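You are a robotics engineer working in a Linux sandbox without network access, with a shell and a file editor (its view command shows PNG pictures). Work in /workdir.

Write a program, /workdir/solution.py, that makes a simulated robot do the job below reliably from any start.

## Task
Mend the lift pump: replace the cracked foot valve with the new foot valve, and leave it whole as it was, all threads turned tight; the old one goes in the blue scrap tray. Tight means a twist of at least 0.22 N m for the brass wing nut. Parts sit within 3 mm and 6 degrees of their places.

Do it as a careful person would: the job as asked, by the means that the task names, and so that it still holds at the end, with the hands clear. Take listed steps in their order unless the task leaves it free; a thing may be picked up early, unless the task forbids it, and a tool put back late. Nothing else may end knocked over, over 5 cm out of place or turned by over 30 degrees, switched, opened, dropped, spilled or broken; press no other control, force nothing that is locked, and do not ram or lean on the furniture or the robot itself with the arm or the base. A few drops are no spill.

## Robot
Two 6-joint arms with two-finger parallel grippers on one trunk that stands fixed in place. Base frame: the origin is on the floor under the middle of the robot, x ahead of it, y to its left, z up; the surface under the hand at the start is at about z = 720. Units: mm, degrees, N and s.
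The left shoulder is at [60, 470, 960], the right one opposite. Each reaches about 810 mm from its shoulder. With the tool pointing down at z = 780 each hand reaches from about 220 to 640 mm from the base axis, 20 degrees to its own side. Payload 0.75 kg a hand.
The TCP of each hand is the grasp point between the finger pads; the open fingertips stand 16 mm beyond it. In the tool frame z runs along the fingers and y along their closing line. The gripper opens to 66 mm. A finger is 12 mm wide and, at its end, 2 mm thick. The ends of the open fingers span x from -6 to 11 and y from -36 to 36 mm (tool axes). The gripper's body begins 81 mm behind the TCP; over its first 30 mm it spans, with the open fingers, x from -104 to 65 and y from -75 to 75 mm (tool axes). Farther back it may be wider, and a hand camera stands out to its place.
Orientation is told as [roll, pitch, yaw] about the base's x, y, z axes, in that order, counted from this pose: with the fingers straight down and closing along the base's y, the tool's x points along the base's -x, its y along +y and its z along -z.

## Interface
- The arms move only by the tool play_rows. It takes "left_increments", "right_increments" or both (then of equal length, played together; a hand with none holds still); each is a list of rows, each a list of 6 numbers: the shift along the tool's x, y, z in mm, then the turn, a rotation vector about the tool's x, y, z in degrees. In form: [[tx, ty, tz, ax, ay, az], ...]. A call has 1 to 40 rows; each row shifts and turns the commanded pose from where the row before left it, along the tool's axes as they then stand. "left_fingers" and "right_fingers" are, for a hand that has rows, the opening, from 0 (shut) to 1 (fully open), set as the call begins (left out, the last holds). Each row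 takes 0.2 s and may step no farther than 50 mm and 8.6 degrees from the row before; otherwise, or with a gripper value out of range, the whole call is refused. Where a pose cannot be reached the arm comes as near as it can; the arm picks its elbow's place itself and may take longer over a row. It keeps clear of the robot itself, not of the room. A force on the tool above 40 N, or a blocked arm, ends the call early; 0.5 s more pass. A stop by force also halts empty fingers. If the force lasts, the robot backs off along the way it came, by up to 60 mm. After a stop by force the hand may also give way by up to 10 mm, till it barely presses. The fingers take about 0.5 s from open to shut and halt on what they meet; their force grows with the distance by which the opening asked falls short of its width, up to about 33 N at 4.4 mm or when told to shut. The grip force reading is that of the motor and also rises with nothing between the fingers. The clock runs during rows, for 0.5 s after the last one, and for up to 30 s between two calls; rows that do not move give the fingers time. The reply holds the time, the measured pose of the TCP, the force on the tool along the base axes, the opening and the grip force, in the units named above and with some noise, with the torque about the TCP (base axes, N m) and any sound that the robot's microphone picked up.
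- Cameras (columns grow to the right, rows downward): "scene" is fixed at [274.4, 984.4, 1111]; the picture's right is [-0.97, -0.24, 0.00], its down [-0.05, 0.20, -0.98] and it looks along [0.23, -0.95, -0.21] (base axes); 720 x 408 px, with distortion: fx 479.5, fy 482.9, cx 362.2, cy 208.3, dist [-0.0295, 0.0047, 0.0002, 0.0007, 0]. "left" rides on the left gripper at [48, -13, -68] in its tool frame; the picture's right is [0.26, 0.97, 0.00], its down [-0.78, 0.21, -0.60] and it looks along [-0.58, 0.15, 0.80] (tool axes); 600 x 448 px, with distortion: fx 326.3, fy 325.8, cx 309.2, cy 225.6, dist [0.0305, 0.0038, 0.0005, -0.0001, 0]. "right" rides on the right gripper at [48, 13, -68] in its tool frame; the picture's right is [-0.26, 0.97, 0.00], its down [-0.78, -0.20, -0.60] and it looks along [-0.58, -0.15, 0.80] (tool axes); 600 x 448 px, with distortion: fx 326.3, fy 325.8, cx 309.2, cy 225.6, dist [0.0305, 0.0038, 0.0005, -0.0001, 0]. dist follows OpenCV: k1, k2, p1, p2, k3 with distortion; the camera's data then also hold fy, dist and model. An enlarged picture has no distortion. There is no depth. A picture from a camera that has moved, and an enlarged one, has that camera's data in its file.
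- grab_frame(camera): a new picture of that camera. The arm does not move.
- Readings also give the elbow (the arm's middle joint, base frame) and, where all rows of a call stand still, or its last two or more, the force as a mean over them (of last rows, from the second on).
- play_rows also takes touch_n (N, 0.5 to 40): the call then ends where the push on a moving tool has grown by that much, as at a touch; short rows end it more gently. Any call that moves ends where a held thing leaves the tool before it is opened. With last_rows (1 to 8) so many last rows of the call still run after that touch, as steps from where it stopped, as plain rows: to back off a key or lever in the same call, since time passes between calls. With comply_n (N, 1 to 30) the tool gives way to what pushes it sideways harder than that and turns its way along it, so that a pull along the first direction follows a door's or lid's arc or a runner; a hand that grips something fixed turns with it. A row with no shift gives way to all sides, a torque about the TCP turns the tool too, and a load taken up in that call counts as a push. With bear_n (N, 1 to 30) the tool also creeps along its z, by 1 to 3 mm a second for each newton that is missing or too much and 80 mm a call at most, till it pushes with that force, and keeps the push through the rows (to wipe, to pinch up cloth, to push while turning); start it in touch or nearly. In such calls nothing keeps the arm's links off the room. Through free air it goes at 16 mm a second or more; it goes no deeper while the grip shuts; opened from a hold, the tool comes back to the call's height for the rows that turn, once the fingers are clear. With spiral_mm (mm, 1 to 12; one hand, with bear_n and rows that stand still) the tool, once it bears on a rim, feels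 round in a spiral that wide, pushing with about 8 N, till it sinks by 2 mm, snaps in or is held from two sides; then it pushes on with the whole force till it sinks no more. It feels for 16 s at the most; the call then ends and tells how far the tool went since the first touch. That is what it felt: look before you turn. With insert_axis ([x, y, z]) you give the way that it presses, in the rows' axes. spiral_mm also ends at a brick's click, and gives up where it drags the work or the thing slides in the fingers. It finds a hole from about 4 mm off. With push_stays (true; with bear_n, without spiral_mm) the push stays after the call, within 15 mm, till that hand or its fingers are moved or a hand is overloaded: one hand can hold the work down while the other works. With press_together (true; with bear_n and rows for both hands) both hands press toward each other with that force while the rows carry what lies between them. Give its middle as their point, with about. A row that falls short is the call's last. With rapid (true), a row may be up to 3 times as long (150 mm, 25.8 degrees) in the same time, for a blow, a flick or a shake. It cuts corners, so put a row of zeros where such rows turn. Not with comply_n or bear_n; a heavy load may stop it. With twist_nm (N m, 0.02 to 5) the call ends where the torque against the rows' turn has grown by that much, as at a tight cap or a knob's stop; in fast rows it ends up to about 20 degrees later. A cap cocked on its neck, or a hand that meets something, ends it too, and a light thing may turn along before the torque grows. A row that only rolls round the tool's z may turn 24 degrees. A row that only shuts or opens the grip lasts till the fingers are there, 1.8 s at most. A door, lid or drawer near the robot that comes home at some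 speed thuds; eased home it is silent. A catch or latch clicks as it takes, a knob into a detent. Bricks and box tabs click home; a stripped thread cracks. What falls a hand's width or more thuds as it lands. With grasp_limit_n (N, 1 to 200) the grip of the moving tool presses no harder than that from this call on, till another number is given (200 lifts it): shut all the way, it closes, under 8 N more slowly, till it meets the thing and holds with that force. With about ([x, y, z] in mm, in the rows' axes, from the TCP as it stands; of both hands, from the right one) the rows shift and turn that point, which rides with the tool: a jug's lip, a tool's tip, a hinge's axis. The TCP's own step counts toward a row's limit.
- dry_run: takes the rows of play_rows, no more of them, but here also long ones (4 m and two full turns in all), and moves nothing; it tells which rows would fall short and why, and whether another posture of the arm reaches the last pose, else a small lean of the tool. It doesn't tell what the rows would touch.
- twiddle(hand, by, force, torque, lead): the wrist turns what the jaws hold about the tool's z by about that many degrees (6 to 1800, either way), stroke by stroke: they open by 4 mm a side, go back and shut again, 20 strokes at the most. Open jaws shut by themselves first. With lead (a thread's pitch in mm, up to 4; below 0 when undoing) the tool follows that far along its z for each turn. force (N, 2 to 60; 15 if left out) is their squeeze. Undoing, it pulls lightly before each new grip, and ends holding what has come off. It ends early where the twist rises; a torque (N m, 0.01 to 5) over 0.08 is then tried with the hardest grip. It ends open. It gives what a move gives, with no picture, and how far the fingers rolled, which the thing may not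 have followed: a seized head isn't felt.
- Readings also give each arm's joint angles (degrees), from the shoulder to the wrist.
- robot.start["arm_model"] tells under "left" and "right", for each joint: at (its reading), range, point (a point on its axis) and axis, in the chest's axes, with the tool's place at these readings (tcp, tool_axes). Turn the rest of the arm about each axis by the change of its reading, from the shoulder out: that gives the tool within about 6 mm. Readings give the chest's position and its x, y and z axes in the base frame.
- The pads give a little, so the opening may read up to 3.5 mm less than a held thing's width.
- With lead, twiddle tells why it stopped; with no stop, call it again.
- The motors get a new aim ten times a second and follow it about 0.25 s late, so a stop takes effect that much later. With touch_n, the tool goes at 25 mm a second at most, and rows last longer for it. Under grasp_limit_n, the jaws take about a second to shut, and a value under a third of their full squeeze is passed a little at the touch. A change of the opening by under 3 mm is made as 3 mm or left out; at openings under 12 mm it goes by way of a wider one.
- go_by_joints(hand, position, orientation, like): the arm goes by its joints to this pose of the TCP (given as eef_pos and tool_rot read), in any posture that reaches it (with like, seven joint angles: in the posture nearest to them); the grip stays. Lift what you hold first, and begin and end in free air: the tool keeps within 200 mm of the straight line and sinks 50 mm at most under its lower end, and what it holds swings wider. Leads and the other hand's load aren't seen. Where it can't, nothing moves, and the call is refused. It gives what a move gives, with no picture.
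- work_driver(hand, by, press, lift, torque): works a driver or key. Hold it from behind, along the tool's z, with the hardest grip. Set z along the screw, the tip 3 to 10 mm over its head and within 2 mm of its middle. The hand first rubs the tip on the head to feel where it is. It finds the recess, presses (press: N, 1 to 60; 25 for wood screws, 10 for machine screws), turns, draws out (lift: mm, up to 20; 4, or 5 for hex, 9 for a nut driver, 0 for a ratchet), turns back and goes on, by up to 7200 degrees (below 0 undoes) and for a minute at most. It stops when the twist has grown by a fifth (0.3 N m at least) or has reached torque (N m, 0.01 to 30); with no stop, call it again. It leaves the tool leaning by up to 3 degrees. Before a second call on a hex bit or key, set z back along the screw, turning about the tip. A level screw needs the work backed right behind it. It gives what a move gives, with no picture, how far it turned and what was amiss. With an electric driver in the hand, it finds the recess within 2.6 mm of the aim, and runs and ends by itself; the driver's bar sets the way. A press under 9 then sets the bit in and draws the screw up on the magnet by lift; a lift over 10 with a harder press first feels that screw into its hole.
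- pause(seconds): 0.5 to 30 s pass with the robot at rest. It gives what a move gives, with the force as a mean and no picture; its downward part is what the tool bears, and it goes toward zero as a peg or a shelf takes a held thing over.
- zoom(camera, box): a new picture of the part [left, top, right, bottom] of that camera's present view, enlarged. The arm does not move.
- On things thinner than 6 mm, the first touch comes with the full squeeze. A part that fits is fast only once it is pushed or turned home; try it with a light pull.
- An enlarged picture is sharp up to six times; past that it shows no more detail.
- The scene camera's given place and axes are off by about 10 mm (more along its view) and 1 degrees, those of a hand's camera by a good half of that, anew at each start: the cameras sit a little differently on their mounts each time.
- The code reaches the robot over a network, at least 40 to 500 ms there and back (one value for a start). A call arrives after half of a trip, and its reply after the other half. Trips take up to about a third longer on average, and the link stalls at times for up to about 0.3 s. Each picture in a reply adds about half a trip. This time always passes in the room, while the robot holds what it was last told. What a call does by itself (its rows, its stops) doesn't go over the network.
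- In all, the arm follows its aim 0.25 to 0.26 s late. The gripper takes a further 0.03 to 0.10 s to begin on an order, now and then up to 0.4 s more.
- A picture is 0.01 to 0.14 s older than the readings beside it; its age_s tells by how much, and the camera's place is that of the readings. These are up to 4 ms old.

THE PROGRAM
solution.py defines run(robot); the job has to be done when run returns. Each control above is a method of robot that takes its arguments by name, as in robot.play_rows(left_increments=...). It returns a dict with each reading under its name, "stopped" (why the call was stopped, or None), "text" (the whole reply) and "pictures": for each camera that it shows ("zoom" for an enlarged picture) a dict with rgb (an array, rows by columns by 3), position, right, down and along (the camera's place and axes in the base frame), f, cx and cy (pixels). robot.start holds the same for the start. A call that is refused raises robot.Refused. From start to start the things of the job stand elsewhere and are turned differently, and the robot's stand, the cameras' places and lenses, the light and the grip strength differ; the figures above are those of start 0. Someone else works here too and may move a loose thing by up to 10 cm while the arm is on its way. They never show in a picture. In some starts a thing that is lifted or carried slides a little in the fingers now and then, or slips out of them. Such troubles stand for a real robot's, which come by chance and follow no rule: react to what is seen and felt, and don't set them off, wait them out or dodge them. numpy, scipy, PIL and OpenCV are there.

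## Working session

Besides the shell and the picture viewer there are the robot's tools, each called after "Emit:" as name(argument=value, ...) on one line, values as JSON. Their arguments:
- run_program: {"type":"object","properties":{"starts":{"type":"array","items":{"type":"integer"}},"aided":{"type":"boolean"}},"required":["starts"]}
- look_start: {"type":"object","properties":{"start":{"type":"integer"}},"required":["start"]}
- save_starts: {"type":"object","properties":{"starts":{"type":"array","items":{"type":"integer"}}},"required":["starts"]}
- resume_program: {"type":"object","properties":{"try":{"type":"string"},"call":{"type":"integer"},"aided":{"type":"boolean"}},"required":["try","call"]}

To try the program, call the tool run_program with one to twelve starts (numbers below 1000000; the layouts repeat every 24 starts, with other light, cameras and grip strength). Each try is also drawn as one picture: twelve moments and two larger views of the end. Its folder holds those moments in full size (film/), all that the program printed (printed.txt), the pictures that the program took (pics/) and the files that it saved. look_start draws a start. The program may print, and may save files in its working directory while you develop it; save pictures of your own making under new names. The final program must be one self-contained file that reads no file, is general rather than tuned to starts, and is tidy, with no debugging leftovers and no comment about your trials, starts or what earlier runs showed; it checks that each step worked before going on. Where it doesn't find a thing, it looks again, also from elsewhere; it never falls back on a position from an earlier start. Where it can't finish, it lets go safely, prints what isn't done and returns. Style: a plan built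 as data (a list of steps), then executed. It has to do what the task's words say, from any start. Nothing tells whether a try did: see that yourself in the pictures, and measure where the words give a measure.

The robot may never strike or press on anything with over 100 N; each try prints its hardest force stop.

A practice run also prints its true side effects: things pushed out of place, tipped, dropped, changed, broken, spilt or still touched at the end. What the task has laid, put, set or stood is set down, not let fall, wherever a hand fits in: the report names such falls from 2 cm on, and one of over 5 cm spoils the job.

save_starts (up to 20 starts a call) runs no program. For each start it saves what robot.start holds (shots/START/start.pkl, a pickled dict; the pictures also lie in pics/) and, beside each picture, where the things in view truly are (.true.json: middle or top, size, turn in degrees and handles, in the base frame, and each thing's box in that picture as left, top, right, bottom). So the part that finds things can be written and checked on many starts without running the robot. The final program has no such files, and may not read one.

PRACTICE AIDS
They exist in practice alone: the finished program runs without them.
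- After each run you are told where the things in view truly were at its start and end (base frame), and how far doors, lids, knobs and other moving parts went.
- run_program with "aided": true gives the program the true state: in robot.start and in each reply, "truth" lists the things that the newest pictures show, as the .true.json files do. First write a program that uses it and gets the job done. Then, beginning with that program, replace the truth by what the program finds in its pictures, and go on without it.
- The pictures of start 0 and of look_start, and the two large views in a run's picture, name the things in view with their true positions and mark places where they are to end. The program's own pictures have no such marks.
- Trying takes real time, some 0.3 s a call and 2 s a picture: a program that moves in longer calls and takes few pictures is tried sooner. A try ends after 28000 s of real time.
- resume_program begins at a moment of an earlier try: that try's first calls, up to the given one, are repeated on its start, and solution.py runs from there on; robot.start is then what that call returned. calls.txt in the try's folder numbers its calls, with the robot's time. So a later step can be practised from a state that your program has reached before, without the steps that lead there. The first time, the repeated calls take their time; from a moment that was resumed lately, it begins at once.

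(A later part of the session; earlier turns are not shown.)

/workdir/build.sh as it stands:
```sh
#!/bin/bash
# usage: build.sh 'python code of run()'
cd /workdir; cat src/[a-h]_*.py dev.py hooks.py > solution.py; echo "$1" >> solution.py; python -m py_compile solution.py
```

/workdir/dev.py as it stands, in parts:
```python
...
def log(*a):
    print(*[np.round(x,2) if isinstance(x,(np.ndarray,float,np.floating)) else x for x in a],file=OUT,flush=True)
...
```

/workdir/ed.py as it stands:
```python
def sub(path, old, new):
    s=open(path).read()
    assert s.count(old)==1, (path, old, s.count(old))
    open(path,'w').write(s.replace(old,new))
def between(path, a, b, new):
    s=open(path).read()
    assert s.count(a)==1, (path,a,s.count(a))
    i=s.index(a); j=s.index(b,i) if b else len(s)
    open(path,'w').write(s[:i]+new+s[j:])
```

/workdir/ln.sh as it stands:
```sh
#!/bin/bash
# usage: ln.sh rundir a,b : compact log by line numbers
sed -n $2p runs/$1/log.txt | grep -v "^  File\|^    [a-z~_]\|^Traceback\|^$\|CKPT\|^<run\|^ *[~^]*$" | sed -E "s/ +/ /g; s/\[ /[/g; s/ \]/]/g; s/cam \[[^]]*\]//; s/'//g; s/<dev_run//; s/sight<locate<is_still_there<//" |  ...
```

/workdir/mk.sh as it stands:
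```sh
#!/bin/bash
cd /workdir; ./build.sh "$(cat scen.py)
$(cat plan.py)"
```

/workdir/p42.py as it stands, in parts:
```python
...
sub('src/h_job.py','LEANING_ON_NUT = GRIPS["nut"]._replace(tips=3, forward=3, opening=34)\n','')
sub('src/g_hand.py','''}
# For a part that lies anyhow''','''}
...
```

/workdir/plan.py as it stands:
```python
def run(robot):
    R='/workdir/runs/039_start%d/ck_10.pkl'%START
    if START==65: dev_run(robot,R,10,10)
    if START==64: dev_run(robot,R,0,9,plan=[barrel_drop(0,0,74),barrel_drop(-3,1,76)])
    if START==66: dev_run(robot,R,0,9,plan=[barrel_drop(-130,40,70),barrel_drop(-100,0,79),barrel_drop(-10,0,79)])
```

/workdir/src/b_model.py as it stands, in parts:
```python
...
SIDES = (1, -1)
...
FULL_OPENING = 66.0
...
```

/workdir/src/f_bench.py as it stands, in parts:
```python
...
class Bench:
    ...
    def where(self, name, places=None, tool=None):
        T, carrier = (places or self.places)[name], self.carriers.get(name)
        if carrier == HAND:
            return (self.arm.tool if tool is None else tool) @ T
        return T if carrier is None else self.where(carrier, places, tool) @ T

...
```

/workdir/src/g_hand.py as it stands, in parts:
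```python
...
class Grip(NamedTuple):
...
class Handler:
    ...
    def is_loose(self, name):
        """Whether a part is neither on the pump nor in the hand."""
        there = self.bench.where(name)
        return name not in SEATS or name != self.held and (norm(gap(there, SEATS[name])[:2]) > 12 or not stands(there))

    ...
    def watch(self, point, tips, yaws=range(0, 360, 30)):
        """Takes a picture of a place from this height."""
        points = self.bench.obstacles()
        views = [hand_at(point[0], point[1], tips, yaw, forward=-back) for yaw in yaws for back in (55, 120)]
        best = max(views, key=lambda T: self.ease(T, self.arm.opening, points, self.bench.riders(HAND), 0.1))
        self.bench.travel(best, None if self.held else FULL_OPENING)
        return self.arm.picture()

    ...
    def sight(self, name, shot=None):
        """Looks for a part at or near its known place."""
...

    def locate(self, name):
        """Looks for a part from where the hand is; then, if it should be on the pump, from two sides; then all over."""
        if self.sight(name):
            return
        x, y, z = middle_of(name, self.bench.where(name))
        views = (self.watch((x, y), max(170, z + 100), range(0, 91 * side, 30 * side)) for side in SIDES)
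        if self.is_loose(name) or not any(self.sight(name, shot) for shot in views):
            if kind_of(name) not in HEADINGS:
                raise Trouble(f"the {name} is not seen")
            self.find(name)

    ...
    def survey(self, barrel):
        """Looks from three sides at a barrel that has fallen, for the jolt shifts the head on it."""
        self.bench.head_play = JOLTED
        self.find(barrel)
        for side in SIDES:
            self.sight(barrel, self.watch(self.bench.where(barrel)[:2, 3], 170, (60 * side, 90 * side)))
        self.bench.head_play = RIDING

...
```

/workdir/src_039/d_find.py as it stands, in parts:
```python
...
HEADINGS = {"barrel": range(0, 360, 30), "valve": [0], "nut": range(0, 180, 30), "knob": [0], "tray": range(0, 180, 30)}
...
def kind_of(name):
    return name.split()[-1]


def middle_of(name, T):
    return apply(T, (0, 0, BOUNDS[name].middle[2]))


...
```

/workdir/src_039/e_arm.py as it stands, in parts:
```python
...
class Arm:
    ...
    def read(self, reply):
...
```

Emit:
resume_program(try="039_start64", call=347, aided=true)

```text
start 64: the program ran to its end; ended at 588 s after 3 calls; force stops 0; side effects: none; picture: runs/041_start64/film.png
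truly, at the start (base frame, mm): new foot valve middle [351.0, 443.0, 732.0], turned 23.0 degrees; pump barrel middle [432.0, 280.0, 810.0], turned -90.0 degrees; pump head middle [455.0, 280.0, 872.0], turned -90.0 degrees; brass wing nut middle [455.0, 332.0, 884.0], turned -90.0 degrees; brass wing nut middle [455.0, 228.0, 884.0], turned -90.0 degrees; red pump knob middle [455.0, 280.0, 913.0], turned -90.0 degrees; blue scrap tray top [380.0, -40.0, 724.0], turned -90.0 degrees; pale roller middle [470.0, -547.0, 793.0], turned -90.0 degrees; pale roller middle [470.0, -625.0, 793.0], turned -90.0 degrees; brass bush middle [345.0, -540.0, 731.0], turned -90.0 degrees; brass bush middle [275.0, -546.0, 731.0], turned -90.0 degrees; brass bush middle [345.0, -608.0, 731.0], turned -90.0 degrees; roller holder middle [470.0, -625.0, 734.0], turned -90.0 degrees; dark king roller middle [470.0, -703.0, 805.0], turned -90.0 degrees; brass bush middle [275.0, -614.0, 731.0], turned -90.0 degrees; brass bush middle [345.0, -676.0, 731.0], turned -90.0 degrees
truly, at the end (base frame, mm): new foot valve middle [454.0, 281.0, 768.0], turned -78.0 degrees; pump barrel middle [362.0, 558.0, 770.0], turned -39.0 degrees; pump plunger middle [377.0, 576.0, 805.0], turned -39.0 degrees; pump head middle [377.0, 576.0, 832.0], turned -39.0 degrees; brass wing nut middle [459.0, 476.0, 733.0], turned -25.0 degrees; brass wing nut middle [320.0, 180.0, 733.0], turned -75.0 degrees; red pump knob middle [402.0, 101.0, 738.0], turned -110.0 degrees; cracked foot valve middle [374.0, -23.0, 736.0], turned 179.0 degrees; blue scrap tray top [380.0, -40.0, 724.0], turned -90.0 degrees; pale roller middle [470.0, -547.0, 793.0], turned -90.0 degrees; pale roller middle [470.0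, -625.0, 793.0], turned -90.0 degrees; brass bush middle [345.0, -540.0, 731.0], turned -90.0 degrees; brass bush middle [345.0, -608.0, 731.0], turned -90.0 degrees; roller holder middle [470.0, -625.0, 734.0], turned -90.0 degrees; dark king roller middle [470.0, -703.0, 805.0], turned -90.0 degrees; brass bush middle [345.0, -676.0, 731.0], turned -90.0 degrees
trouble 0 'Bench' object has no attribute 'head_play'
```

Emit:
resume_program(try="039_start66", call=434, aided=true)

```text
start 66: the program ran to its end; ended at 758 s after 3 calls; force stops 0; side effects: none; picture: runs/042_start66/film.png
truly, at the start (base frame, mm): new foot valve middle [433.0, 305.0, 732.0], turned -167.0 degrees; pump barrel middle [532.0, 280.0, 810.0], turned -90.0 degrees; pump plunger middle [555.0, 280.0, 844.0], turned -90.0 degrees; pump head middle [555.0, 280.0, 872.0], turned -90.0 degrees; brass wing nut middle [555.0, 332.0, 884.0], turned -90.0 degrees; brass wing nut middle [555.0, 228.0, 884.0], turned -90.0 degrees; red pump knob middle [555.0, 280.0, 913.0], turned -90.0 degrees; blue scrap tray top [480.0, -40.0, 724.0], turned -90.0 degrees; blue scrap tray middle [480.0, -40.0, 734.0], turned -90.0 degrees
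truly, at the end (base frame, mm): new foot valve middle [555.0, 280.0, 768.0], turned -170.0 degrees; pump barrel middle [376.0, 520.0, 770.0], turned -50.0 degrees; pump plunger middle [394.0, 535.0, 805.0], turned -50.0 degrees; pump head middle [394.0, 535.0, 832.0], turned -49.0 degrees; brass wing nut middle [518.0, 456.0, 733.0], turned -55.0 degrees; brass wing nut middle [423.0, 396.0, 733.0], turned -24.0 degrees; red pump knob middle [416.0, 162.0, 738.0], turned -110.0 degrees; cracked foot valve middle [486.0, -28.0, 736.0], turned -106.0 degrees; blue scrap tray top [480.0, -40.0, 724.0], turned -90.0 degrees; brass bush middle [375.0, -546.0, 731.0], turned -90.0 degrees; brass bush middle [445.0, -540.0, 731.0], turned -90.0 degrees; pale roller middle [570.0, -547.0, 793.0], turned -90.0 degrees; brass bush middle [375.0, -614.0, 731.0], turned -90.0 degrees; brass bush middle [445.0, -608.0, 731.0], turned -90.0 degrees; pale roller middle [570.0, -625.0, 793.0], turned -90.0 degrees; brass bush middle [375.0, -682.0, 731.0], turned -90.0 degrees
trouble 0 'Bench' object has no attribute 'head_play'
```

```bash
cd /workdir && echo "Bench.head_play=RIDING" >> hooks.py && ./mk.sh
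```

```text
(no output)
```

Emit:
resume_program(try="039_start65", call=419, aided=true)

```text
start 65: the program ran to its end; ended at 696 s after 29 calls; force stops 0; side effects: none; picture: runs/043_start65/film.png
truly, at the start (base frame, mm): new foot valve middle [399.0, 271.0, 732.0], turned -156.0 degrees; pump barrel middle [532.0, 280.0, 810.0], turned -90.0 degrees; pump head middle [555.0, 280.0, 872.0], turned -90.0 degrees; brass wing nut middle [555.0, 332.0, 884.0], turned -90.0 degrees; brass wing nut middle [555.0, 228.0, 884.0], turned -90.0 degrees; red pump knob middle [555.0, 280.0, 913.0], turned -90.0 degrees; blue scrap tray top [480.0, -40.0, 724.0], turned -90.0 degrees; blue scrap tray middle [480.0, -40.0, 734.0], turned -90.0 degrees
truly, at the end (base frame, mm): pump barrel middle [532.0, 280.0, 810.0], turned -89.0 degrees; pump plunger middle [555.0, 280.0, 844.0], turned -89.0 degrees; pump head middle [555.0, 280.0, 872.0], turned -90.0 degrees; brass wing nut middle [516.0, 458.0, 733.0], turned -31.0 degrees; brass wing nut middle [419.0, 162.0, 733.0], turned -74.0 degrees; red pump knob middle [413.0, 399.0, 738.0], turned -82.0 degrees; cracked foot valve middle [481.0, -28.0, 736.0], turned -103.0 degrees; leaflet middle [811.0, 228.0, 853.0], turned -91.0 degrees; brass bush middle [375.0, -546.0, 731.0], turned -90.0 degrees; brass bush middle [445.0, -540.0, 731.0], turned -90.0 degrees; pale roller middle [570.0, -547.0, 793.0], turned -90.0 degrees; brass bush middle [375.0, -614.0, 731.0], turned -90.0 degrees; brass bush middle [445.0, -608.0, 731.0], turned -90.0 degrees; pale roller middle [570.0, -625.0, 793.0], turned -90.0 degrees; blue scrap tray middle [480.0, -40.0, 734.0], turned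 -90.0 degrees; brass bush middle [375.0, -682.0, 731.0], turned -90.0 degrees
done
```

Emit:
resume_program(try="039_start64", call=347, aided=true)

```text
start 64: the program ran to its end; ended at 771 s after 122 calls; force stops 0; side effects: none; picture: runs/044_start64/film.png
truly, at the start (base frame, mm): new foot valve middle [351.0, 443.0, 732.0], turned 23.0 degrees; pump barrel middle [432.0, 280.0, 810.0], turned -90.0 degrees; pump head middle [455.0, 280.0, 872.0], turned -90.0 degrees; brass wing nut middle [455.0, 332.0, 884.0], turned -90.0 degrees; brass wing nut middle [455.0, 228.0, 884.0], turned -90.0 degrees; red pump knob middle [455.0, 280.0, 913.0], turned -90.0 degrees; blue scrap tray top [380.0, -40.0, 724.0], turned -90.0 degrees; pale roller middle [470.0, -547.0, 793.0], turned -90.0 degrees; pale roller middle [470.0, -625.0, 793.0], turned -90.0 degrees; brass bush middle [345.0, -540.0, 731.0], turned -90.0 degrees; brass bush middle [275.0, -546.0, 731.0], turned -90.0 degrees; brass bush middle [345.0, -608.0, 731.0], turned -90.0 degrees; roller holder middle [470.0, -625.0, 734.0], turned -90.0 degrees; dark king roller middle [470.0, -703.0, 805.0], turned -90.0 degrees; brass bush middle [275.0, -614.0, 731.0], turned -90.0 degrees; brass bush middle [345.0, -676.0, 731.0], turned -90.0 degrees
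truly, at the end (base frame, mm): new foot valve middle [454.0, 281.0, 767.0], turned -78.0 degrees; pump barrel middle [432.0, 279.0, 810.0], turned -91.0 degrees; pump plunger middle [455.0, 280.0, 845.0], turned -91.0 degrees; pump head middle [455.0, 280.0, 872.0], turned -90.0 degrees; brass wing nut middle [459.0, 476.0, 733.0], turned -25.0 degrees; brass wing nut middle [320.0, 180.0, 733.0], turned -75.0 degrees; red pump knob middle [402.0, 101.0, 738.0], turned -110.0 degrees; cracked foot valve middle [374.0, -23.0, 736.0], turned 179.0 degrees; blue scrap tray top [380.0, -40.0, 724.0], turned -90.0 degrees; leaflet middle [691.0, 239.0, 853.0], turned -90.0 degrees; pale roller middle [470.0, -547.0, 793.0], turned -90.0 degrees; pale roller middle [470.0, -625.0, 793.0], turned -90.0 degrees; brass bush middle [345.0, -540.0, 731.0], turned -90.0 degrees; brass bush middle [275.0, -546.0, 731.0], turned -90.0 degrees; brass bush middle [345.0, -608.0, 731.0], turned -90.0 degrees; roller holder middle [470.0, -625.0, 734.0], turned -90.0 degrees
trouble 0 dev drop
trouble 1 dev drop
done
```

Emit:
resume_program(try="039_start66", call=434, aided=true)

```text
start 66: the program ran to its end; ended at 2479 s after 593 calls; force stops 0; side effects: none; picture: runs/045_start66/film.png
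truly, at the start (base frame, mm): new foot valve middle [433.0, 305.0, 732.0], turned -167.0 degrees; pump barrel middle [532.0, 280.0, 810.0], turned -90.0 degrees; pump plunger middle [555.0, 280.0, 844.0], turned -90.0 degrees; pump head middle [555.0, 280.0, 872.0], turned -90.0 degrees; brass wing nut middle [555.0, 332.0, 884.0], turned -90.0 degrees; brass wing nut middle [555.0, 228.0, 884.0], turned -90.0 degrees; red pump knob middle [555.0, 280.0, 913.0], turned -90.0 degrees; blue scrap tray top [480.0, -40.0, 724.0], turned -90.0 degrees; blue scrap tray middle [480.0, -40.0, 734.0], turned -90.0 degrees
truly, at the end (base frame, mm): pump barrel middle [525.0, 281.0, 820.0], turned -83.0 degrees; pump plunger middle [542.0, 278.0, 848.0], turned -83.0 degrees; pump head middle [540.0, 273.0, 882.0], turned -90.0 degrees; brass wing nut middle [518.0, 456.0, 733.0], turned -55.0 degrees; brass wing nut middle [423.0, 396.0, 733.0], turned -24.0 degrees; red pump knob middle [416.0, 162.0, 738.0], turned -110.0 degrees; cracked foot valve middle [486.0, -28.0, 736.0], turned -106.0 degrees; blue scrap tray top [480.0, -40.0, 724.0], turned -90.0 degrees; leaflet middle [757.0, 188.0, 853.0], turned -90.0 degrees; brass bush middle [375.0, -546.0, 731.0], turned -90.0 degrees; brass bush middle [445.0, -540.0, 731.0], turned -90.0 degrees; pale roller middle [570.0, -547.0, 793.0], turned -90.0 degrees; brass bush middle [375.0, -614.0, 731.0], turned -90.0 degrees; brass bush middle [445.0, -608.0, 731.0], turned -90.0 degrees; pale roller middle [570.0, -625.0, 793.0], turned -90.0 degrees; brass bush middle [375.0, -682.0, 731.0], turned -90.0 degrees
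trouble 0 dev drop
trouble 0 the barrel does not go into its seat
trouble 1 dev drop
trouble 2 dev drop
trouble 2 the barrel is nowhere to be seen
trouble 2 the barrel is nowhere to be seen
trouble 2 the barrel is nowhere to be seen
trouble 2 the barrel is nowhere to be seen
trouble 2 the barrel is nowhere to be seen
failed 2 drop barrel -10 0 79 0
```

```bash
cd /workdir && W=175 ./ln.sh 045_start66 1,230 | grep -v "truth pump plunger" | sed -n 20,150p
```

```text
 truth pump head [-161. 256.] z [128. 153.] yaw 42.0 tilt 0
[444] t=774 move<travel<step tips [-126.56 39.74 148.19] yaw -59 q6 -34 lean 1.2  F [-9 4 -6] Tz 0.06 w 55.4
[445] t=776 step tips [-124.11 39.34 150.05] yaw -59 q6 -34 lean 1.5  F [-3 2 -1] Tz -0.07 w 66.0
TROUBLE 0 Slip(dev drop)
[447] t=778 bear<relax<back_off<recover tips [-123.44 41.38 150.12] yaw -59 q6 -34 lean 2.0  F [0 0 -2] Tz -0.02 w 66.0
[448] t=780 grip<back_off<recover tips [-123.44 41.38 150.12] yaw -59 q6 -34 lean 2.0  F [-1 1 -2] Tz -0.01 w 66.0
[449] t=782 move<back_off<recover tips [-122. 43.97 205.87] yaw -59 q6 -34 lean 2.8  F [0 0 -5] Tz 0.04 w 66.0
[450] t=784 move<travel<watch tips [-226.13 105.69 171.24] yaw -30 q6 -11 lean 0.6  F [2 0 4] Tz -0.09 w 66.0
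[451] LOOK spot<find<survey<recover [barrel, head, base]  {barrel: (75, 48), head: (97, 73), plunger: (15, 4), base: (249, 225)} 2.0s
 barrel [-128.44 45.56 0. -2.28] tilt 0 [0. 0.]
 truth pump barrel [-152. 46.] z [0. 100.] yaw -3.0 tilt 0
 truth pump head [-128. 47.] z [100. 124.] yaw -7.0 tilt 0
[452] t=792 move<travel<watch tips [-156.95 0.46 169.68] yaw 60 q6 90 lean 0.5  F [-3 3 2] Tz -0.1 w 66.0
[453] LOOK spot<sight<survey<recover [barrel, head, base]  {barrel: (73, 64), head: (157, 149), plunger: (23, 18), base: (255, 233)} 0.2s
 barrel [-129.3 46.14 0. -2.16] tilt 0 [0. 0.]
 truth pump barrel [-152. 46.] z [0. 100.] yaw -3.0 tilt 0
 truth pump head [-128. 47.] z [100. 124.] yaw -7.0 tilt 0
[454] t=798 move<travel<watch tips [-157.57 93.64 170.86] yaw -60 q6 -43 lean 0.2  F [8 -4 -1] Tz 0.15 w 66.0
[455] LOOK spot<sight<survey<recover [barrel, head, base]  {barrel: (87, 54), head: (156, 143), plunger: (22, 4), base: (272, 242)} 2.5s
 barrel [-128.43 45.71 0. -2.07] tilt 0 [0. 0.]
 truth pump barrel [-152. 46.] z [0. 100.] yaw -3.0 tilt 0
 truth pump head [-128. 47.] z [100. 124.] yaw -7.0 tilt 0
[456] t=803 move<travel<close_in tips [-129.35 44.13 143.11] yaw -60 q6 -37 lean 0.2  F [1 0 3] Tz 0.04 w 66.0
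[457] LOOK spot<sight<locate<is_still_there [barrel, head, base]  {barrel: (63, 40), head: (254, 221), plunger: (30, 5), base: (328, 318)} 2.9s
 barrel [-128.24 45.93 0. -1.91] tilt 0 [0. 0.]
 truth pump barrel [-152. 46.] z [0. 100.] yaw -3.0 tilt 0
 truth pump head [-128. 47.] z [100. 124.] yaw -7.0 tilt 0
[458] t=809 settle<adjust<close_in tips [-125.83 42.52 117.53] yaw -60 q6 -38 lean 0.2  F [2 -2 4] Tz 0.13 w 66.0
[459] LOOK spot<sight<locate<is_still_there [barrel, head, base]  {barrel: (66, 37), head: (293, 250), plunger: (43, 11), base: (297, 280)} 3.4s
 barrel [-127.4 46.25 0. -1.38] tilt 0 [0. 0.]
 truth pump barrel [-152. 46.] z [0. 100.] yaw -3.0 tilt 0
 truth pump head [-128. 47.] z [100. 124.] yaw -7.0 tilt 0
[460] t=816 settle<adjust<close_in tips [-125.43 43.63 118.7] yaw -60 q6 -37 lean 0.0  F [1 -2 4] Tz 0.13 w 66.0
[461] t=818 feel<close_in<reach_for tips [-126.41 44.16 77.74] yaw -59 q6 -37 lean 0.1  F [2 -1 4] Tz -0.1 w 66.0
[462] t=820 grip<shut_on<reach_for<pick_up tips [-126.42 44.05 77.39] yaw -59 q6 -37 lean 0.0  F [1 -2 7] Tz -0.06 w 55.4
[463] t=822 move<pick_up<seat_barrel tips [-127.89 47.86 106.1] yaw -59 q6 -37 lean 0.3  F [1 -1 -12] Tz -0.07 w 55.0
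[464] LOOK check_hold<pick_up<seat_barrel<step [head, base]  {barrel: (96, 28), head: (315, 154), plunger: (39, 31), base: (42, 39)} 0.5s
 head [-129.24 50.88 127.25 -6.55] tilt 0 [0.13 -0.27]
 truth pump barrel [-152. 52.] z [26. 127.] yaw -8.0 tilt 0
 truth pump head [-129. 50.] z [126. 151.] yaw -2.0 tilt 0
[465] LOOK check_hold<pick_up<seat_barrel<step [barrel, head, base]  {barrel: (93, 70), head: (313, 247), plunger: (39, 31), base: (45, 42)} 1.5s
 barrel [-128.41 49.86 28.16 -7.33] tilt 0 [-0.04 0.44] hold [1.61 0.58 93.91] [0.65 0.23]
 head [-129.03 50.57 126.77 -1.84] tilt 0 [-0.09 0.13]
 truth pump barrel [-152. 52.] z [26. 127.] yaw -8.0 tilt 0
 truth pump head [-129. 50.] z [126. 151.] yaw -2.0 tilt 0
[466] t=827 move<travel<seat_barrel tips [-98.44 -1.24 158.89] yaw -57 q6 -30 lean 0.8  F [-10 6 -5] Tz -0.1 w 55.0
[467] LOOK check_hold<seat_barrel<step<run [barrel, head, base]  {barrel: (91, 67), head: (317, 225), plunger: (38, 27), base: (98, 84)} 0.3s
 barrel [-98.81 0.97 81.12 -5.14] tilt 0 [-0.02 0.08] hold [1.14 0.94 93.97] [0.88 0.08]
 head [-99.44 0.98 179.74 0.47] tilt 0 [0.08 -0.41]
 truth pump barrel [-123. 3.] z [79. 179.] yaw -6.0 tilt 0
 truth pump head [-100. 1.] z [178. 204.] yaw 0.0 tilt 0
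[468] t=831 move<seat_barrel<step tips [3.61 0.15 158.32] yaw -57 q6 -36 lean 0.8  F [-16 7 -6] Tz 0.03 w 55.0
[469] LOOK check_hold<line_up<thread_head<seat_barrel<step [barrel, head, base]  {barrel: (65, 50), head: (314, 230), plunger: (39, 27), base: (106, 104)} 0.3s
 barrel [2.19 2.86 80.61 -5.75] tilt 0 [0.4 0.15] hold [1.87 -0.01 93.9] [0.68 0.47]
 head [2.63 2.87 179.23 -0.18] tilt 0 [0.28 -0.39]
 truth pump barrel [-21. 5.] z [78. 178.] yaw -6.0 tilt 0
 truth pump head [3. 2.] z [178. 202.] yaw 0.0 tilt 0
[470] t=834 settle<adjust<line_up tips [2.66 -0.72 146.48] yaw -57 q6 -35 lean 0.6  F [3 -2 -2] Tz 0.0 w 55.0
[471] t=837 settle<adjust<line_up tips [1.3 -3.2 148.69] yaw -57 q6 -35 lean 0.1  F [0 -1 -2] Tz 0.13 w 55.0
[472] LOOK check_hold<line_up<thread_head<seat_barrel<step [barrel, head, base]  {barrel: (70, 57), head: (314, 234), plunger: (40, 27), base: (100, 96)} 0.3s
 barrel [0.06 -1.48 70.85 -5.22] tilt 1 [0.17 0.82] hold [1.84 -0.1 93.92] [0.74 0.49]
 head [0.23 -0.35 169.46 0.33] tilt 0 [-0.03 0.22]
 truth pump barrel [-23. 1.] z [68. 169.] yaw -6.0 tilt 0
 truth pump head [0. -1.] z [168. 193.] yaw 0.0 tilt 0
[473] t=840 feel<thread_head<seat_barrel tips [1.56 -2.26 135.04] yaw -57 q6 -35 lean 0.4  F [0 0 -1] Tz 0.06 w 55.0
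[474] LOOK head_is_threaded<thread_head<seat_barrel<step [head, base]  {head: (324, 238), base: (149, 117)} 0.2s
 head [0.76 0.43 155.66 0.36] tilt 0 [0.02 -0.01]
 truth pump head [0. 0.] z [154. 179.] yaw 0.0 tilt 0
[475] t=842 feel<seat_barrel<step tips [2.31 -2.03 132.01] yaw -54 q6 -31 lean 1.6  F [5 3 2] Tz -1.2 w 55.2
[476] t=844 feel<insert<seat_barrel tips [2.64 -1.9 126.7] yaw -55 q6 -31 lean 2.0  F [-4 3 6] Tz -0.35 w 55.0
[477] t=846 bear<insert<seat_barrel<step tips [2.28 -2.01 125.8] yaw -55 q6 -32 lean 1.9  F [2 -1 10] Tz -0.22 w 55.0
[478] LOOK check_hold<insert<seat_barrel<step [barrel, head, base]  {barrel: (49, 40), head: (331, 241), plunger: (40, 30), base: (189, 155)} 0.3s
 barrel [-0.26 1.23 48.36 -4.24] tilt 1 [0.18 -0.54] hold [2.44 -1.84 93.46] [0.59 1.32]
 head [0.1 0.57 146.94 0.85] tilt 1 [0.19 -0.99]
 truth pump barrel [-23. 1.] z [44. 147.] yaw -4.0 tilt 1
 truth pump head [0. 0.] z [145. 171.] yaw 1.0 tilt 1
[479] t=848 feel<seat_barrel<step tips [1.65 -2.12 125.92] yaw -54 q6 -31 lean 1.8  F [11 -3 -9] Tz -1.62 w 55.2
[480] t=849 feel<insert<seat_barrel tips [2.15 -2.04 125.63] yaw -54 q6 -31 lean 1.8  F [4 -3 8] Tz -0.27 w 55.2
[481] t=851 bear<insert<seat_barrel<step tips [2.19 -2.24 123.82] yaw -54 q6 -31 lean 1.8  F [4 0 13] Tz -0.37 w 55.2
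[482] LOOK check_hold<insert<seat_barrel<step [barrel, head, base]  {barrel: (52, 27), head: (314, 214), plunger: (40, 27), base: (183, 148)} 0.3s
 barrel [-1.75 3.1 47.03 -2.82] tilt 2 [1.24 -1.43] hold [5.86 -2.12 92.87] [-1.18 1.85]
 head [0.09 0.38 145.53 0.85] tilt 3 [1.17 -2.26]
 truth pump barrel [-23. 1.] z [43. 144.] yaw -3.0 tilt 1
 truth pump head [0. 0.] z [142. 172.] yaw 1.0 tilt 2
[483] t=853 feel<seat_barrel<step tips [2.03 -3.05 124.05] yaw -54 q6 -31 lean 2.0  F [20 -5 -6] Tz -1.21 w 55.2
[484] t=854 feel<insert<seat_barrel tips [2.6 -2.96 123.83] yaw -54 q6 -31 lean 2.1  F [4 -2 9] Tz -0.3 w 55.2
[485] t=856 bear<insert<seat_barrel<step tips [2.53 -2.95 120.26] yaw -55 q6 -32 lean 2.0  F [13 -3 18] Tz -0.49 w 55.0
[486] LOOK check_hold<insert<seat_barrel<step [barrel, head, base]  {barrel: (41, 23), head: (310, 220), plunger: (39, 27), base: (171, 145)} 0.3s
 barrel [-0.56 2.85 43.43 -2.34] tilt 1 [0.53 -1.22] hold [6.5 -1.94 92.93] [-1.38 1.83]
 head [0.04 0.37 141.98 0.78] tilt 2 [0.45 -2.22]
 truth pump barrel [-22. 1.] z [40. 141.] yaw -4.0 tilt 1
 truth pump head [0. 0.] z [138. 168.] yaw 1.0 tilt 2
[487] t=859 feel<seat_barrel<step tips [2. -3.07 121.09] yaw -54 q6 -31 lean 2.2  F [23 -8 -12] Tz -0.98 w 55.2
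[488] t=860 feel<insert<seat_barrel tips [2.36 -2.99 120.7] yaw -54 q6 -31 lean 2.2  F [-3 2 2] Tz -0.35 w 55.2
[489] t=862 bear<insert<seat_barrel<step tips [2.89 -2.82 118.86] yaw -55 q6 -32 lean 2.2  F [8 -2 28] Tz -0.21 w 55.0
[490] LOOK check_hold<insert<seat_barrel<step [barrel, head, base]  {barrel: (50, 44), head: (317, 215), plunger: (39, 30), base: (168, 142)} 0.4s
 barrel [1.2 0.16 42.31 -3.76] tilt 0 [-0.28 0.04] hold [4.65 -2.22 92.5] [-0.77 1.8]
 head [0.39 0.39 140.91 1.01] tilt 1 [-0.26 -0.83]
 truth pump barrel [-22. 1.] z [40. 141.] yaw -4.0 tilt 1
 truth pump head [0. 0.] z [139. 165.] yaw 1.0 tilt 1
TROUBLE 0 Trouble(the barrel does not go into its seat)
[492] t=865 feel<rises<recover tips [2.05 -2.31 133.49] yaw -55 q6 -32 lean 2.1  F [5 -1 -13] Tz -0.18 w 55.0
[493] t=869 move<travel<set_down tips [1.41 -0.71 244.43] yaw -56 q6 -33 lean 1.8  F [-3 1 -8] Tz 0.04 w 55.0
[494] t=875 move<travel<set_down tips [-176.38 301.72 113.68] yaw 0 q6 -19 lean 0.3  F [1 1 -1] Tz -0.01 w 53.8
[495] t=876 move<set_down<lay_aside tips [-175.61 296.71 87.98] yaw 0 q6 -18 lean 0.5  F [1 2 -2] Tz -0.07 w 53.8
[496] t=878 feel<set_down<lay_aside tips [-167.05 290.96 79.04] yaw -1 q6 -18 lean 1.9  F [2 -1 17] Tz -0.04 w 53.6
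[497] t=879 bear<relax<back_off<set_down tips [-167.08 290.94 79.3] yaw -1 q6 -19 lean 2.0  F [2 2 1] Tz 0.13 w 53.6
[498] t=881 grip<back_off<set_down<lay_aside tips [-166.52 289.32 79.5] yaw -1 q6 -19 lean 2.1  F [2 1 -2] Tz -0.1 w 65.8
[499] t=883 move<back_off<set_down tips [-168.22 285.83 132.98] yaw -1 q6 -19 lean 2.4  F [0 1 -5] Tz -0.02 w 65.8
[500] LOOK spot<sight<locate<recover [barrel, head]  {barrel: (42, 32), head: (266, 230), plunger: (36, 32), base: (0, 0)} 0.2s
 barrel [-170.98 290.95 0. 45.26] tilt 0 [0. 0.]
 truth pump barrel [-187. 273.] z [0. 100.] yaw 44.0 tilt 0
 truth pump head [-170. 290.] z [100. 124.] yaw 57.0 tilt 0
[501] t=885 move<travel<close_in tips [-168.78 286.35 141.73] yaw -13 q6 -29 lean 0.6  F [-8 -2 0] Tz 0.12 w 65.8
[502] LOOK spot<sight<locate<is_still_there [barrel, head]  {barrel: (52, 36), head: (226, 214), plunger: (27, 26), base: (12, 6)} 0.2s
 barrel [-170.91 291.01 0. 44.99] tilt 0 [0. 0.]
 truth pump barrel [-187. 273.] z [0. 100.] yaw 44.0 tilt 0
 truth pump head [-170. 290.] z [100. 124.] yaw 57.0 tilt 0
[503] t=889 settle<adjust<close_in tips [-166.78 288.66 116.69] yaw -14 q6 -30 lean 0.2  F [2 1 2] Tz 0.01 w 65.8
[504] t=892 settle<adjust<close_in tips [-166.33 290.2 120.11] yaw -13 q6 -29 lean 0.1  F [1 1 3] Tz -0.02 w 65.8
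[505] t=894 settle<adjust<close_in tips [-168.2 289.99 119.63] yaw -13 q6 -29 lean 0.2  F [1 0 4] Tz -0.05 w 65.8
[506] LOOK spot<sight<locate<is_still_there [barrel, head]  {barrel: (64, 48), head: (255, 194), plunger: (39, 33), base: (9, 5)} 2.4s
 barrel [-170.93 290.99 0. 45.17] tilt 0 [0. 0.]
 truth pump barrel [-187. 273.] z [0. 100.] yaw 44.0 tilt 0
 truth pump head [-170. 290.] z [100. 124.] yaw 57.0 tilt 0
[507] t=900 feel<close_in<reach_for tips [-168.34 289.89 77.56] yaw -13 q6 -29 lean 0.2  F [2 0 4] Tz -0.07 w 65.8
[508] t=901 grip<shut_on<reach_for<pick_up tips [-168.53 290.06 77.54] yaw -12 q6 -29 lean 0.2  F [-1 0 2] Tz -0.02 w 55.4
[509] t=903 move<pick_up<seat_barrel tips [-169.85 290.46 107.05] yaw -12 q6 -29 lean 0.3  F [0 -1 -12] Tz -0.05 w 55.4
[510] LOOK check_hold<pick_up<seat_barrel<step [barrel, head]  {barrel: (107, 83), head: (345, 191), plunger: (36, 24), base: (0, 0)} 0.2s
 barrel [-172.29 291. 30.1 45.41] tilt 0 [-0.08 0.23] hold [2.95 0.09 93.01] [-0.21 0.16]
 head [-171.95 291.46 129.7 58.05] tilt 0 [0.24 -0.15]
```

```bash
cd /workdir; grep -n '"barrel": Grip' src_0*/g_hand.py; cat > w3.py <<'EOF'
import re,sys,glob
for d in sorted(sum((glob.glob(f'runs/{p}_*') for p in sys.argv[1:]),[])):
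    L=open(d+'/log.txt').read().split('\n');out=[];yaw=None
    for i,l in enumerate(L):
        m=re.search(r'tips \[.*\] yaw (-?\d+) .* w ([\d.]+)',l)
        if m: yaw=int(m[1]);w=float(m[2])
        if 'LOOK check_hold' in l and "['barrel'" in l:
            f=lambda s:[float(x) for x in re.findall(r'-?\d+\.?\d*',s)]
            b=f(L[i+1]);h=f(L[i+2]) if L[i+2].strip().startswith('head') else None
            wr=lambda a:(a+180)%360-180
            tag=re.search(r'check_hold<(\w+)',l)[1][:4]
            if tag in('lift','pick','inse'): out.append(f"{tag} b{wr(yaw-b[3]):.0f} h{wr(yaw-h[3]) if h else 999:.0f} x{b[7]:.1f} z{b[9]:.0f} w{w}")
    print(d[5:],' | '.join(out))
EOF
python w3.py 035 039 | cut -c1-260
```

```text
src_026/g_hand.py:19:    "barrel": Grip(85, 2, 55, FULL_OPENING, 34, 5.5, (90, 270)),
src_030/g_hand.py:19:    "barrel": Grip(85, 2, 55, FULL_OPENING, 34, 5.5, (90, 270)),
src_033/g_hand.py:19:    "barrel": Grip(85, 2, 55, FULL_OPENING, 34, 5.5, (90, 270)),
src_035b/g_hand.py:19:    "barrel": Grip(77, 3, 55, FULL_OPENING, 42, 5.5, (58, 122, 238, 302)),
src_036/g_hand.py:19:    "barrel": Grip(77, 3, 55, FULL_OPENING, 42, 5.5, (58, 122, 238, 302)),
src_039/g_hand.py:19:    "barrel": Grip(77, 3, 55, FULL_OPENING, 42, 5.5, (58, 122, 238, 302)),
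035_start40 lift b122 h122 x3.5 z92 w55.4 | pick b57 h57 x3.4 z94 w55.4 | inse b57 h58 x2.9 z94 w55.4
035_start41 lift b122 h122 x2.8 z95 w55.5 | pick b-58 h-58 x3.0 z93 w55.5 | inse b-58 h-58 x2.7 z93 w55.5
035_start42 lift b122 h122 x3.5 z92 w55.4 | pick b-57 h-57 x-0.4 z92 w55.4 | inse b-57 h-57 x-0.4 z92 w55.4
035_start43 lift b59 h59 x4.4 z93 w55.5 | pick b58 h58 x2.2 z92 w55.5 | inse b58 h58 x2.0 z92 w55.5
035_start44 lift b58 h58 x3.1 z93 w55.4 | pick b58 h58 x1.6 z94 w55.5 | inse b56 h57 x-0.5 z94 w55.5
035_start45 lift b121 h122 x2.1 z93 w55.4 | pick b-58 h-57 x2.1 z93 w55.4 | inse b-53 h-60 x1.0 z93 w55.0 | lift b-58 h-65 x1.3 z94 w55.4 | pick b-58 h-65 x1.1 z94 w55.4 | inse b-57 h-58 x-0.5 z94 w55.4
035_start46 lift b123 h123 x4.2 z92 w55.5 | pick b-58 h-58 x2.7 z92 w55.5 | inse b-58 h-58 x2.2 z92 w55.5
035_start47 lift b58 h58 x3.3 z94 w55.4 | pick b-58 h-57 x2.1 z92 w55.4 | inse b-57 h-57 x2.4 z92 w55.4
035_start48 lift b58 h58 x2.7 z94 w55.6 | pick b-57 h-59 x1.9 z93 w55.6 | inse b-57 h-57 x1.8 z93 w55.6
035_start49 lift b58 h58 x2.8 z93 w55.4 | pick b58 h59 x2.9 z93 w55.5 | inse b58 h58 x2.7 z93 w55.5
035_start50 lift b58 h58 x1.9 z93 w55.5
035_start51 lift b123 h123 x1.6 z92 w55.4 | pick b57 h58 x3.7 z94 w55.4 | inse b58 h58 x3.0 z94 w55.4
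039_start127 lift b58 h57 x10.6 z93 w55.4 | pick b57 h55 x13.1 z93 w55.4 | inse b57 h57 x10.8 z92 w55.4
039_start151 lift b123 h122 x10.9 z92 w55.4 | pick b58 h57 x12.3 z92 w55.4 | inse b59 h58 x15.3 z91 w55.4 | inse b57 h58 x11.6 z91 w55.4
039_start175 lift b122 h122 x8.7 z88 w55.4 | pick b58 h58 x14.2 z93 w55.4 | inse b58 h58 x13.4 z93 w55.4
039_start199 lift b121 h121 x10.1 z91 w55.4 | pick b58 h57 x12.1 z92 w55.4 | inse b55 h56 x10.2 z95 w55.4 | lift b57 h57 x9.0 z91 w55.4 | pick b57 h57 x8.9 z90 w55.4 | inse b57 h57 x6.4 z91 w55.4
039_start223 lift b122 h121 x10.8 z90 w55.4 | pick b57 h56 x11.8 z91 w55.4 | inse b56 h57 x10.5 z91 w55.4
039_start247 lift b60 h58 x14.8 z92 w55.4 | pick b57 h58 x10.9 z92 w55.4 | inse b57 h57 x11.3 z92 w55.4
039_start64 lift b122 h122 x1.6 z93 w55.6 | pick b-58 h-59 x2.9 z94 w55.6 | inse b-58 h-58 x1.8 z94 w55.6
039_start65 lift b58 h58 x2.2 z93 w55.4 | pick b-58 h-57 x3.2 z93 w55.4
039_start66 lift b-57 h-58 x2.9 z94 w55.4 | pick b-57 h-58 x2.6 z93 w55.4 | inse b-57 h-57 x0.9 z93 w55.4
039_start68 lift b58 h58 x3.4 z92 w55.4 | pick b58 h60 x3.1 z93 w55.4 | inse b56 h57 x1.2 z93 w55.4
039_start71 lift b58 h58 x3.1 z93 w55.5 | pick b58 h59 x3.5 z94 w55.5 | inse b58 h58 x4.7 z94 w55.5
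039_start98 lift b58 h58 x2.6 z94 w55.5 | pick b-63 h-59 x3.2 z93 w55.5 | inse b-62 h-61 x3.5 z93 w55.5 | inse b-61 h-62 x2.0 z93 w55.5
```

```bash
cd /workdir && n=$(grep -n "TROUBLE 2 Slip" runs/045_start66/log.txt | cut -d: -f1); W=175 ./ln.sh 045_start66 $((n-8)),$((n+50)); ls runs/045_start66/z*; n=$(grep -n "TROUBLE 1 Slip" runs/044_start64/log.txt | cut -d: -f1); W=175 ./ln.sh 044_start64 $((n-8)),$((n+45))
```

```text
[629] t=1121 settle<adjust<line_up tips [-8.49 -3.84 155.9] yaw -58 q6 -35 lean 1.5  F [-2 0 -2] Tz 0.11 w 55.4
[630] LOOK check_hold<line_up<step<run [barrel, head, base]  {barrel: (80, 65), head: (316, 230), plunger: (36, 28), base: (136, 129)} 0.3s
 barrel [-11.35 -0.42 80. 1.54] tilt 1 [1.05 0.31] hold [2.74 0.43 92.15] [0.97 0.3]
 head [-9.26 -0.22 180. 0.1] tilt 0 [0.33 -0.01]
 truth pump barrel [-34. -1.] z [79. 179.] yaw 2.0 tilt 0
 truth pump plunger [-10. 0.] z [97. 229.] yaw 2.0 tilt 1
 truth pump head [-9. -1.] z [178. 203.] yaw 0.0 tilt 0
[631] t=1124 step tips [-7.21 -4.26 155.82] yaw -58 q6 -35 lean 1.2  F [3 -2 1] Tz 0.11 w 65.5
TROUBLE 2 Slip(dev drop)
[633] t=1126 bear<relax<back_off<recover tips [-6.89 -4.47 155.83] yaw -58 q6 -35 lean 1.1  F [2 -1 0] Tz -0.03 w 65.5
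[634] t=1127 grip<back_off<recover tips [-6.89 -4.47 155.83] yaw -58 q6 -35 lean 1.1  F [2 -1 0] Tz 0.0 w 65.5
[635] t=1129 move<back_off<recover tips [-6.94 -4.25 207.26] yaw -57 q6 -35 lean 1.3  F [0 0 -4] Tz -0.03 w 65.5
[636] LOOK sight<locate<recover<run [base]  {barrel: (29, 26), plunger: (23, 6), head: (201, 20), base: (179, 112)} 0.5s
 truth pump barrel [-30. -1.] z [48. 150.] yaw 2.0 tilt 1
 truth pump plunger [-11. -1.] z [63. 197.] yaw 2.0 tilt 4
 truth pump head [-14. -1.] z [158. 190.] yaw -2.0 tilt 8
[637] t=1133 move<travel<watch tips [-65.38 -1.35 196.76] yaw 0 q6 25 lean 0.9  F [6 -3 2] Tz -0.12 w 65.5
[638] LOOK sight<locate<recover [base]  {barrel: (40, 26), plunger: (30, 20), head: (142, 8), base: (310, 267)} 0.5s
 truth pump barrel [-30. -1.] z [48. 150.] yaw 2.0 tilt 1
 truth pump plunger [-11. -1.] z [63. 197.] yaw 2.0 tilt 4
 truth pump head [-14. -1.] z [158. 190.] yaw -2.0 tilt 8
[639] t=1136 move<travel<watch tips [-66.21 -1.99 187.33] yaw 0 q6 25 lean 0.1  F [2 0 4] Tz -0.01 w 65.5
[640] LOOK sight<locate<recover [base]  {barrel: (42, 27), plunger: (29, 16), head: (148, 8), base: (322, 279)} 0.4s
 truth pump barrel [-30. -1.] z [48. 150.] yaw 2.0 tilt 1
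 truth pump plunger [-11. -1.] z [63. 197.] yaw 2.0 tilt 4
 truth pump head [-14. -1.] z [158. 190.] yaw -2.0 tilt 8
[641] t=1138 move<travel<watch tips [-66.63 -1.95 169.04] yaw 0 q6 25 lean 0.3  F [0 -2 4] Tz 0.07 w 65.5
[642] LOOK spot<find<locate<recover [base]  {barrel: (26, 6), head: (116, 11), plunger: (23, 6), base: (488, 329)} 2.7s
 truth pump barrel [-30. -1.] z [48. 150.] yaw 2.0 tilt 1
 truth pump plunger [-11. -1.] z [63. 197.] yaw 2.0 tilt 4
 truth pump head [-14. -1.] z [158. 190.] yaw -2.0 tilt 8
[643] t=1143 move<travel<watch tips [-89.63 28.01 169.33] yaw 0 q6 23 lean 0.2  F [10 -5 -1] Tz 0.12 w 65.5
[644] LOOK spot<find<locate<recover [base]  {barrel: (30, 0), head: (114, 15), plunger: (26, 9), base: (405, 313)} 2.7s
 truth pump barrel [-30. -1.] z [48. 150.] yaw 2.0 tilt 1
 truth pump plunger [-11. -1.] z [63. 197.] yaw 2.0 tilt 4
 truth pump head [-14. -1.] z [158. 190.] yaw -2.0 tilt 8
[645] t=1149 move<travel<watch tips [-225.72 39.87 173.51] yaw 0 q6 30 lean 0.8  F [7 -3 0] Tz -0.11 w 65.5
[646] LOOK spot<find<locate<recover [base]  {barrel: (43, 22), head: (61, 16), plunger: (2, 0), base: (367, 284)} 1.5s
 truth pump barrel [-30. -1.] z [48. 150.] yaw 2.0 tilt 1
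 truth pump plunger [-11. -1.] z [63. 197.] yaw 2.0 tilt 4
 truth pump head [-14. -1.] z [158. 190.] yaw -2.0 tilt 8
[646] LOOK spot<find<locate<recover [base]  {barrel: (40, 18), head: (60, 16), plunger: (6, 1), base: (366, 283)} 1.6s
 truth pump barrel [-30. -1.] z [48. 150.] yaw 2.0 tilt 1
 truth pump plunger [-11. -1.] z [63. 197.] yaw 2.0 tilt 4
 truth pump head [-14. -1.] z [158. 190.] yaw -2.0 tilt 8
[646] LOOK spot<find<locate<recover [base]  {barrel: (59, 24), head: (40, 13), plunger: (0, 0), base: (361, 279)} 1.8s
 truth pump barrel [-30. -1.] z [48. 150.] yaw 2.0 tilt 1
 truth pump plunger [-11. -1.] z [63. 197.] yaw 2.0 tilt 4
 truth pump head [-14. -1.] z [158. 190.] yaw -2.0 tilt 8
runs/045_start66/z0446_trouble.png
runs/045_start66/z0491_trouble.png
runs/045_start66/z0566_trouble.png
runs/045_start66/z0632_trouble.png
runs/045_start66/z0679_trouble.png
runs/045_start66/z0736_trouble.png
runs/045_start66/z0816_trouble.png
runs/045_start66/z0922_trouble.png
runs/045_start66/z1027_trouble.png
[422] t=706 settle<adjust<line_up tips [-1.39 -1.25 152.43] yaw -58 q6 -27 lean 0.8  F [0 -1 -2] Tz 0.13 w 55.6
[423] LOOK check_hold<line_up<step<run [barrel, head, base]  {barrel: (73, 53), head: (316, 241), plunger: (37, 28), base: (120, 111)} 0.3s
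 barrel [-2.61 0.44 76.53 0.02] tilt 0 [-0.05 0.23] hold [1.14 -0.06 91.94] [0.99 -0.01]
 head [-2.87 0.65 176. 0.34] tilt 0 [0.15 0.04]
 truth pump barrel [-26. 1.] z [75. 175.] yaw 1.0 tilt 0
 truth pump plunger [-3. 1.] z [94. 226.] yaw 2.0 tilt 0
 truth pump head [-3. 0.] z [175. 199.] yaw 0.0 tilt 0
[424] t=709 step tips [-0.25 -0.69 152.39] yaw -58 q6 -27 lean 0.8  F [0 0 0] Tz 0.03 w 66.1
TROUBLE 1 Slip(dev drop)
[426] t=710 bear<relax<back_off<recover tips [-0.56 -1.14 152.33] yaw -58 q6 -27 lean 0.7  F [0 0 -1] Tz -0.04 w 66.1
[427] t=711 grip<back_off<recover tips [-0.56 -1.14 152.33] yaw -58 q6 -27 lean 0.7  F [1 0 0] Tz -0.02 w 66.1
[428] t=713 move<back_off<recover tips [-1.64 -1.38 206.77] yaw -58 q6 -27 lean 0.5  F [0 1 -6] Tz 0.06 w 66.1
[429] LOOK sight<locate<recover<run [barrel, base]  {barrel: (23, 15), plunger: (25, 23), head: (202, 169), base: (172, 131)} 0.2s
 barrel [0.36 0.31 40.4 -0.86] tilt 0 [-0.01 -0.1]
 truth pump barrel [-22. -2.] z [40. 142.] yaw 1.0 tilt 1
 truth pump plunger [1. 0.] z [59. 191.] yaw 1.0 tilt 1
 truth pump head [0. 0.] z [139. 166.] yaw 0.0 tilt 1
[430] t=715 move<travel<close_in tips [1.53 -2.34 184.77] yaw -59 q6 -28 lean 0.1  F [0 -1 4] Tz 0.07 w 66.1
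[431] LOOK close_in<reach_for [barrel, base]  {barrel: (25, 16), plunger: (27, 24), head: (223, 177), base: (137, 102)} 0.5s
 barrel [-0.06 0.36 40.01 -0.55] tilt 0 [0.13 -0.14]
 truth pump barrel [-22. -2.] z [40. 142.] yaw 1.0 tilt 1
 truth pump plunger [1. 0.] z [59. 191.] yaw 1.0 tilt 1
 truth pump head [0. 0.] z [139. 166.] yaw 0.0 tilt 1
[432] t=718 settle<adjust<close_in tips [0.92 -2.68 157.67] yaw -59 q6 -28 lean 0.6  F [-2 0 2] Tz 0.12 w 66.1
[433] LOOK close_in<reach_for [barrel, base]  {barrel: (37, 20), plunger: (42, 17), head: (268, 219), base: (152, 116)} 0.7s
 barrel [0.1 0.95 40. -0.25] tilt 0 [-0.02 -0.45]
 truth pump barrel [-22. -2.] z [40. 142.] yaw 1.0 tilt 1
 truth pump plunger [1. 0.] z [59. 191.] yaw 1.0 tilt 1
 truth pump head [0. 0.] z [139. 166.] yaw 0.0 tilt 1
[434] t=722 settle<adjust<close_in tips [2.23 -3.92 159.68] yaw -58 q6 -27 lean 0.2  F [1 -1 4] Tz 0.13 w 66.1
[435] t=724 settle<adjust<close_in tips [1.95 -2.72 158.63] yaw -59 q6 -27 lean 0.4  F [1 -2 4] Tz 0.12 w 66.1
[436] t=727 feel<close_in<reach_for tips [0.6 -0.21 117.08] yaw -58 q6 -27 lean 0.6  F [1 -1 3] Tz -0.06 w 66.1
[437] t=728 touch_up<close_in<reach_for<lift_out tips [0.57 -0.11 114.66] yaw -58 q6 -27 lean 0.6  F [-4 2 2] Tz 0.0 w 66.1
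[438] t=729 touch_up<close_in<reach_for<lift_out tips [-0.3 -1.39 114.57] yaw -58 q6 -26 lean 0.8  F [1 0 -2] Tz -0.05 w 66.1
[439] t=730 touch_up<close_in<reach_for<lift_out tips [0.63 -1.53 115.84] yaw -58 q6 -26 lean 0.8  F [-3 3 -3] Tz -0.05 w 66.1
[440] t=731 grip<shut_on<reach_for<lift_out tips [0.73 -1.53 116.03] yaw -58 q6 -26 lean 0.8  F [-3 1 0] Tz -0.04 w 55.6
[441] t=734 feel<lift_out<seat_barrel tips [0.19 0.4 147.63] yaw -58 q6 -26 lean 1.3  F [1 -1 -13] Tz 0.08 w 55.6
[442] t=735 touch_up<lift_out<seat_barrel<step tips [0.79 0.13 150.27] yaw -58 q6 -26 lean 1.3  F [0 -1 -12] Tz 0.08 w 55.6
[443] t=736 touch_up<lift_out<seat_barrel<step tips [2.13 -0.38 151.67] yaw -58 q6 -26 lean 1.2  F [3 0 -11] Tz 0.08 w 55.6
[444] t=737 touch_up<lift_out<seat_barrel<step tips [3.11 -1.26 151.8] yaw -58 q6 -26 lean 1.2  F [-5 2 -7] Tz 0.02 w 55.6
[445] t=738 touch_up<lift_out<seat_barrel<step tips [2.05 -2.04 151.49] yaw -58 q6 -26 lean 1.2  F [-3 3 -6] Tz 0.01 w 55.6
[446] LOOK check_hold<lift_out<seat_barrel<step [barrel, head, base]  {barrel: (87, 65), head: (326, 228), plunger: (36, 22), base: (100, 97)} 0.3s
 barrel [3.23 -0.73 75.61 1.2] tilt 1 [-0.71 -0.13] hold [-0.46 -0.13 92.07] [0.77 0.5]
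 head [1.17 -0.74 175.58 -0.49] tilt 1 [-0.57 -1.03]
```

```bash
cd /workdir && cat > p43.py <<'EOF'
from ed import *
g='src/g_hand.py'
between(g,'    def locate(self, name):','            if kind_of(name) not in HEADINGS','''    def side_views(self, name):
        """Pictures of a part's known place from its right and from its left, each taken when it is asked for."""
        x, y, z = middle_of(name, self.bench.where(name))
        return (self.watch((x, y), max(170, z + 100), (45 * side, 75 * side)) for side in SIDES)

    def locate(self, name):
        """Looks for a part from where the hand is; then, if it should be on the pump, from two sides; then all over."""
        if self.sight(name):
            return
        if self.is_loose(name) or not any(self.sight(name, shot) for shot in self.side_views(name)):
''')
sub(g,'''        for side in SIDES:
            self.sight(barrel, self.watch(self.bench.where(barrel)[:2, 3], 170, (60 * side, 90 * side)))
''','''        for shot in self.side_views(barrel):
            self.sight(barrel, shot)
''')
sub(g,'Grip(77, 3, 55, FULL_OPENING, 42, 5.5, (58, 122, 238, 302))','Grip(79, 3, 55, FULL_OPENING, 40, 5.5, (60, 120, 240, 300))')
EOF
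python p43.py; printf 'def run(robot):\n    dev_run(robot)\n' > plan.py; ./mk.sh
```

```text
(no output)
```

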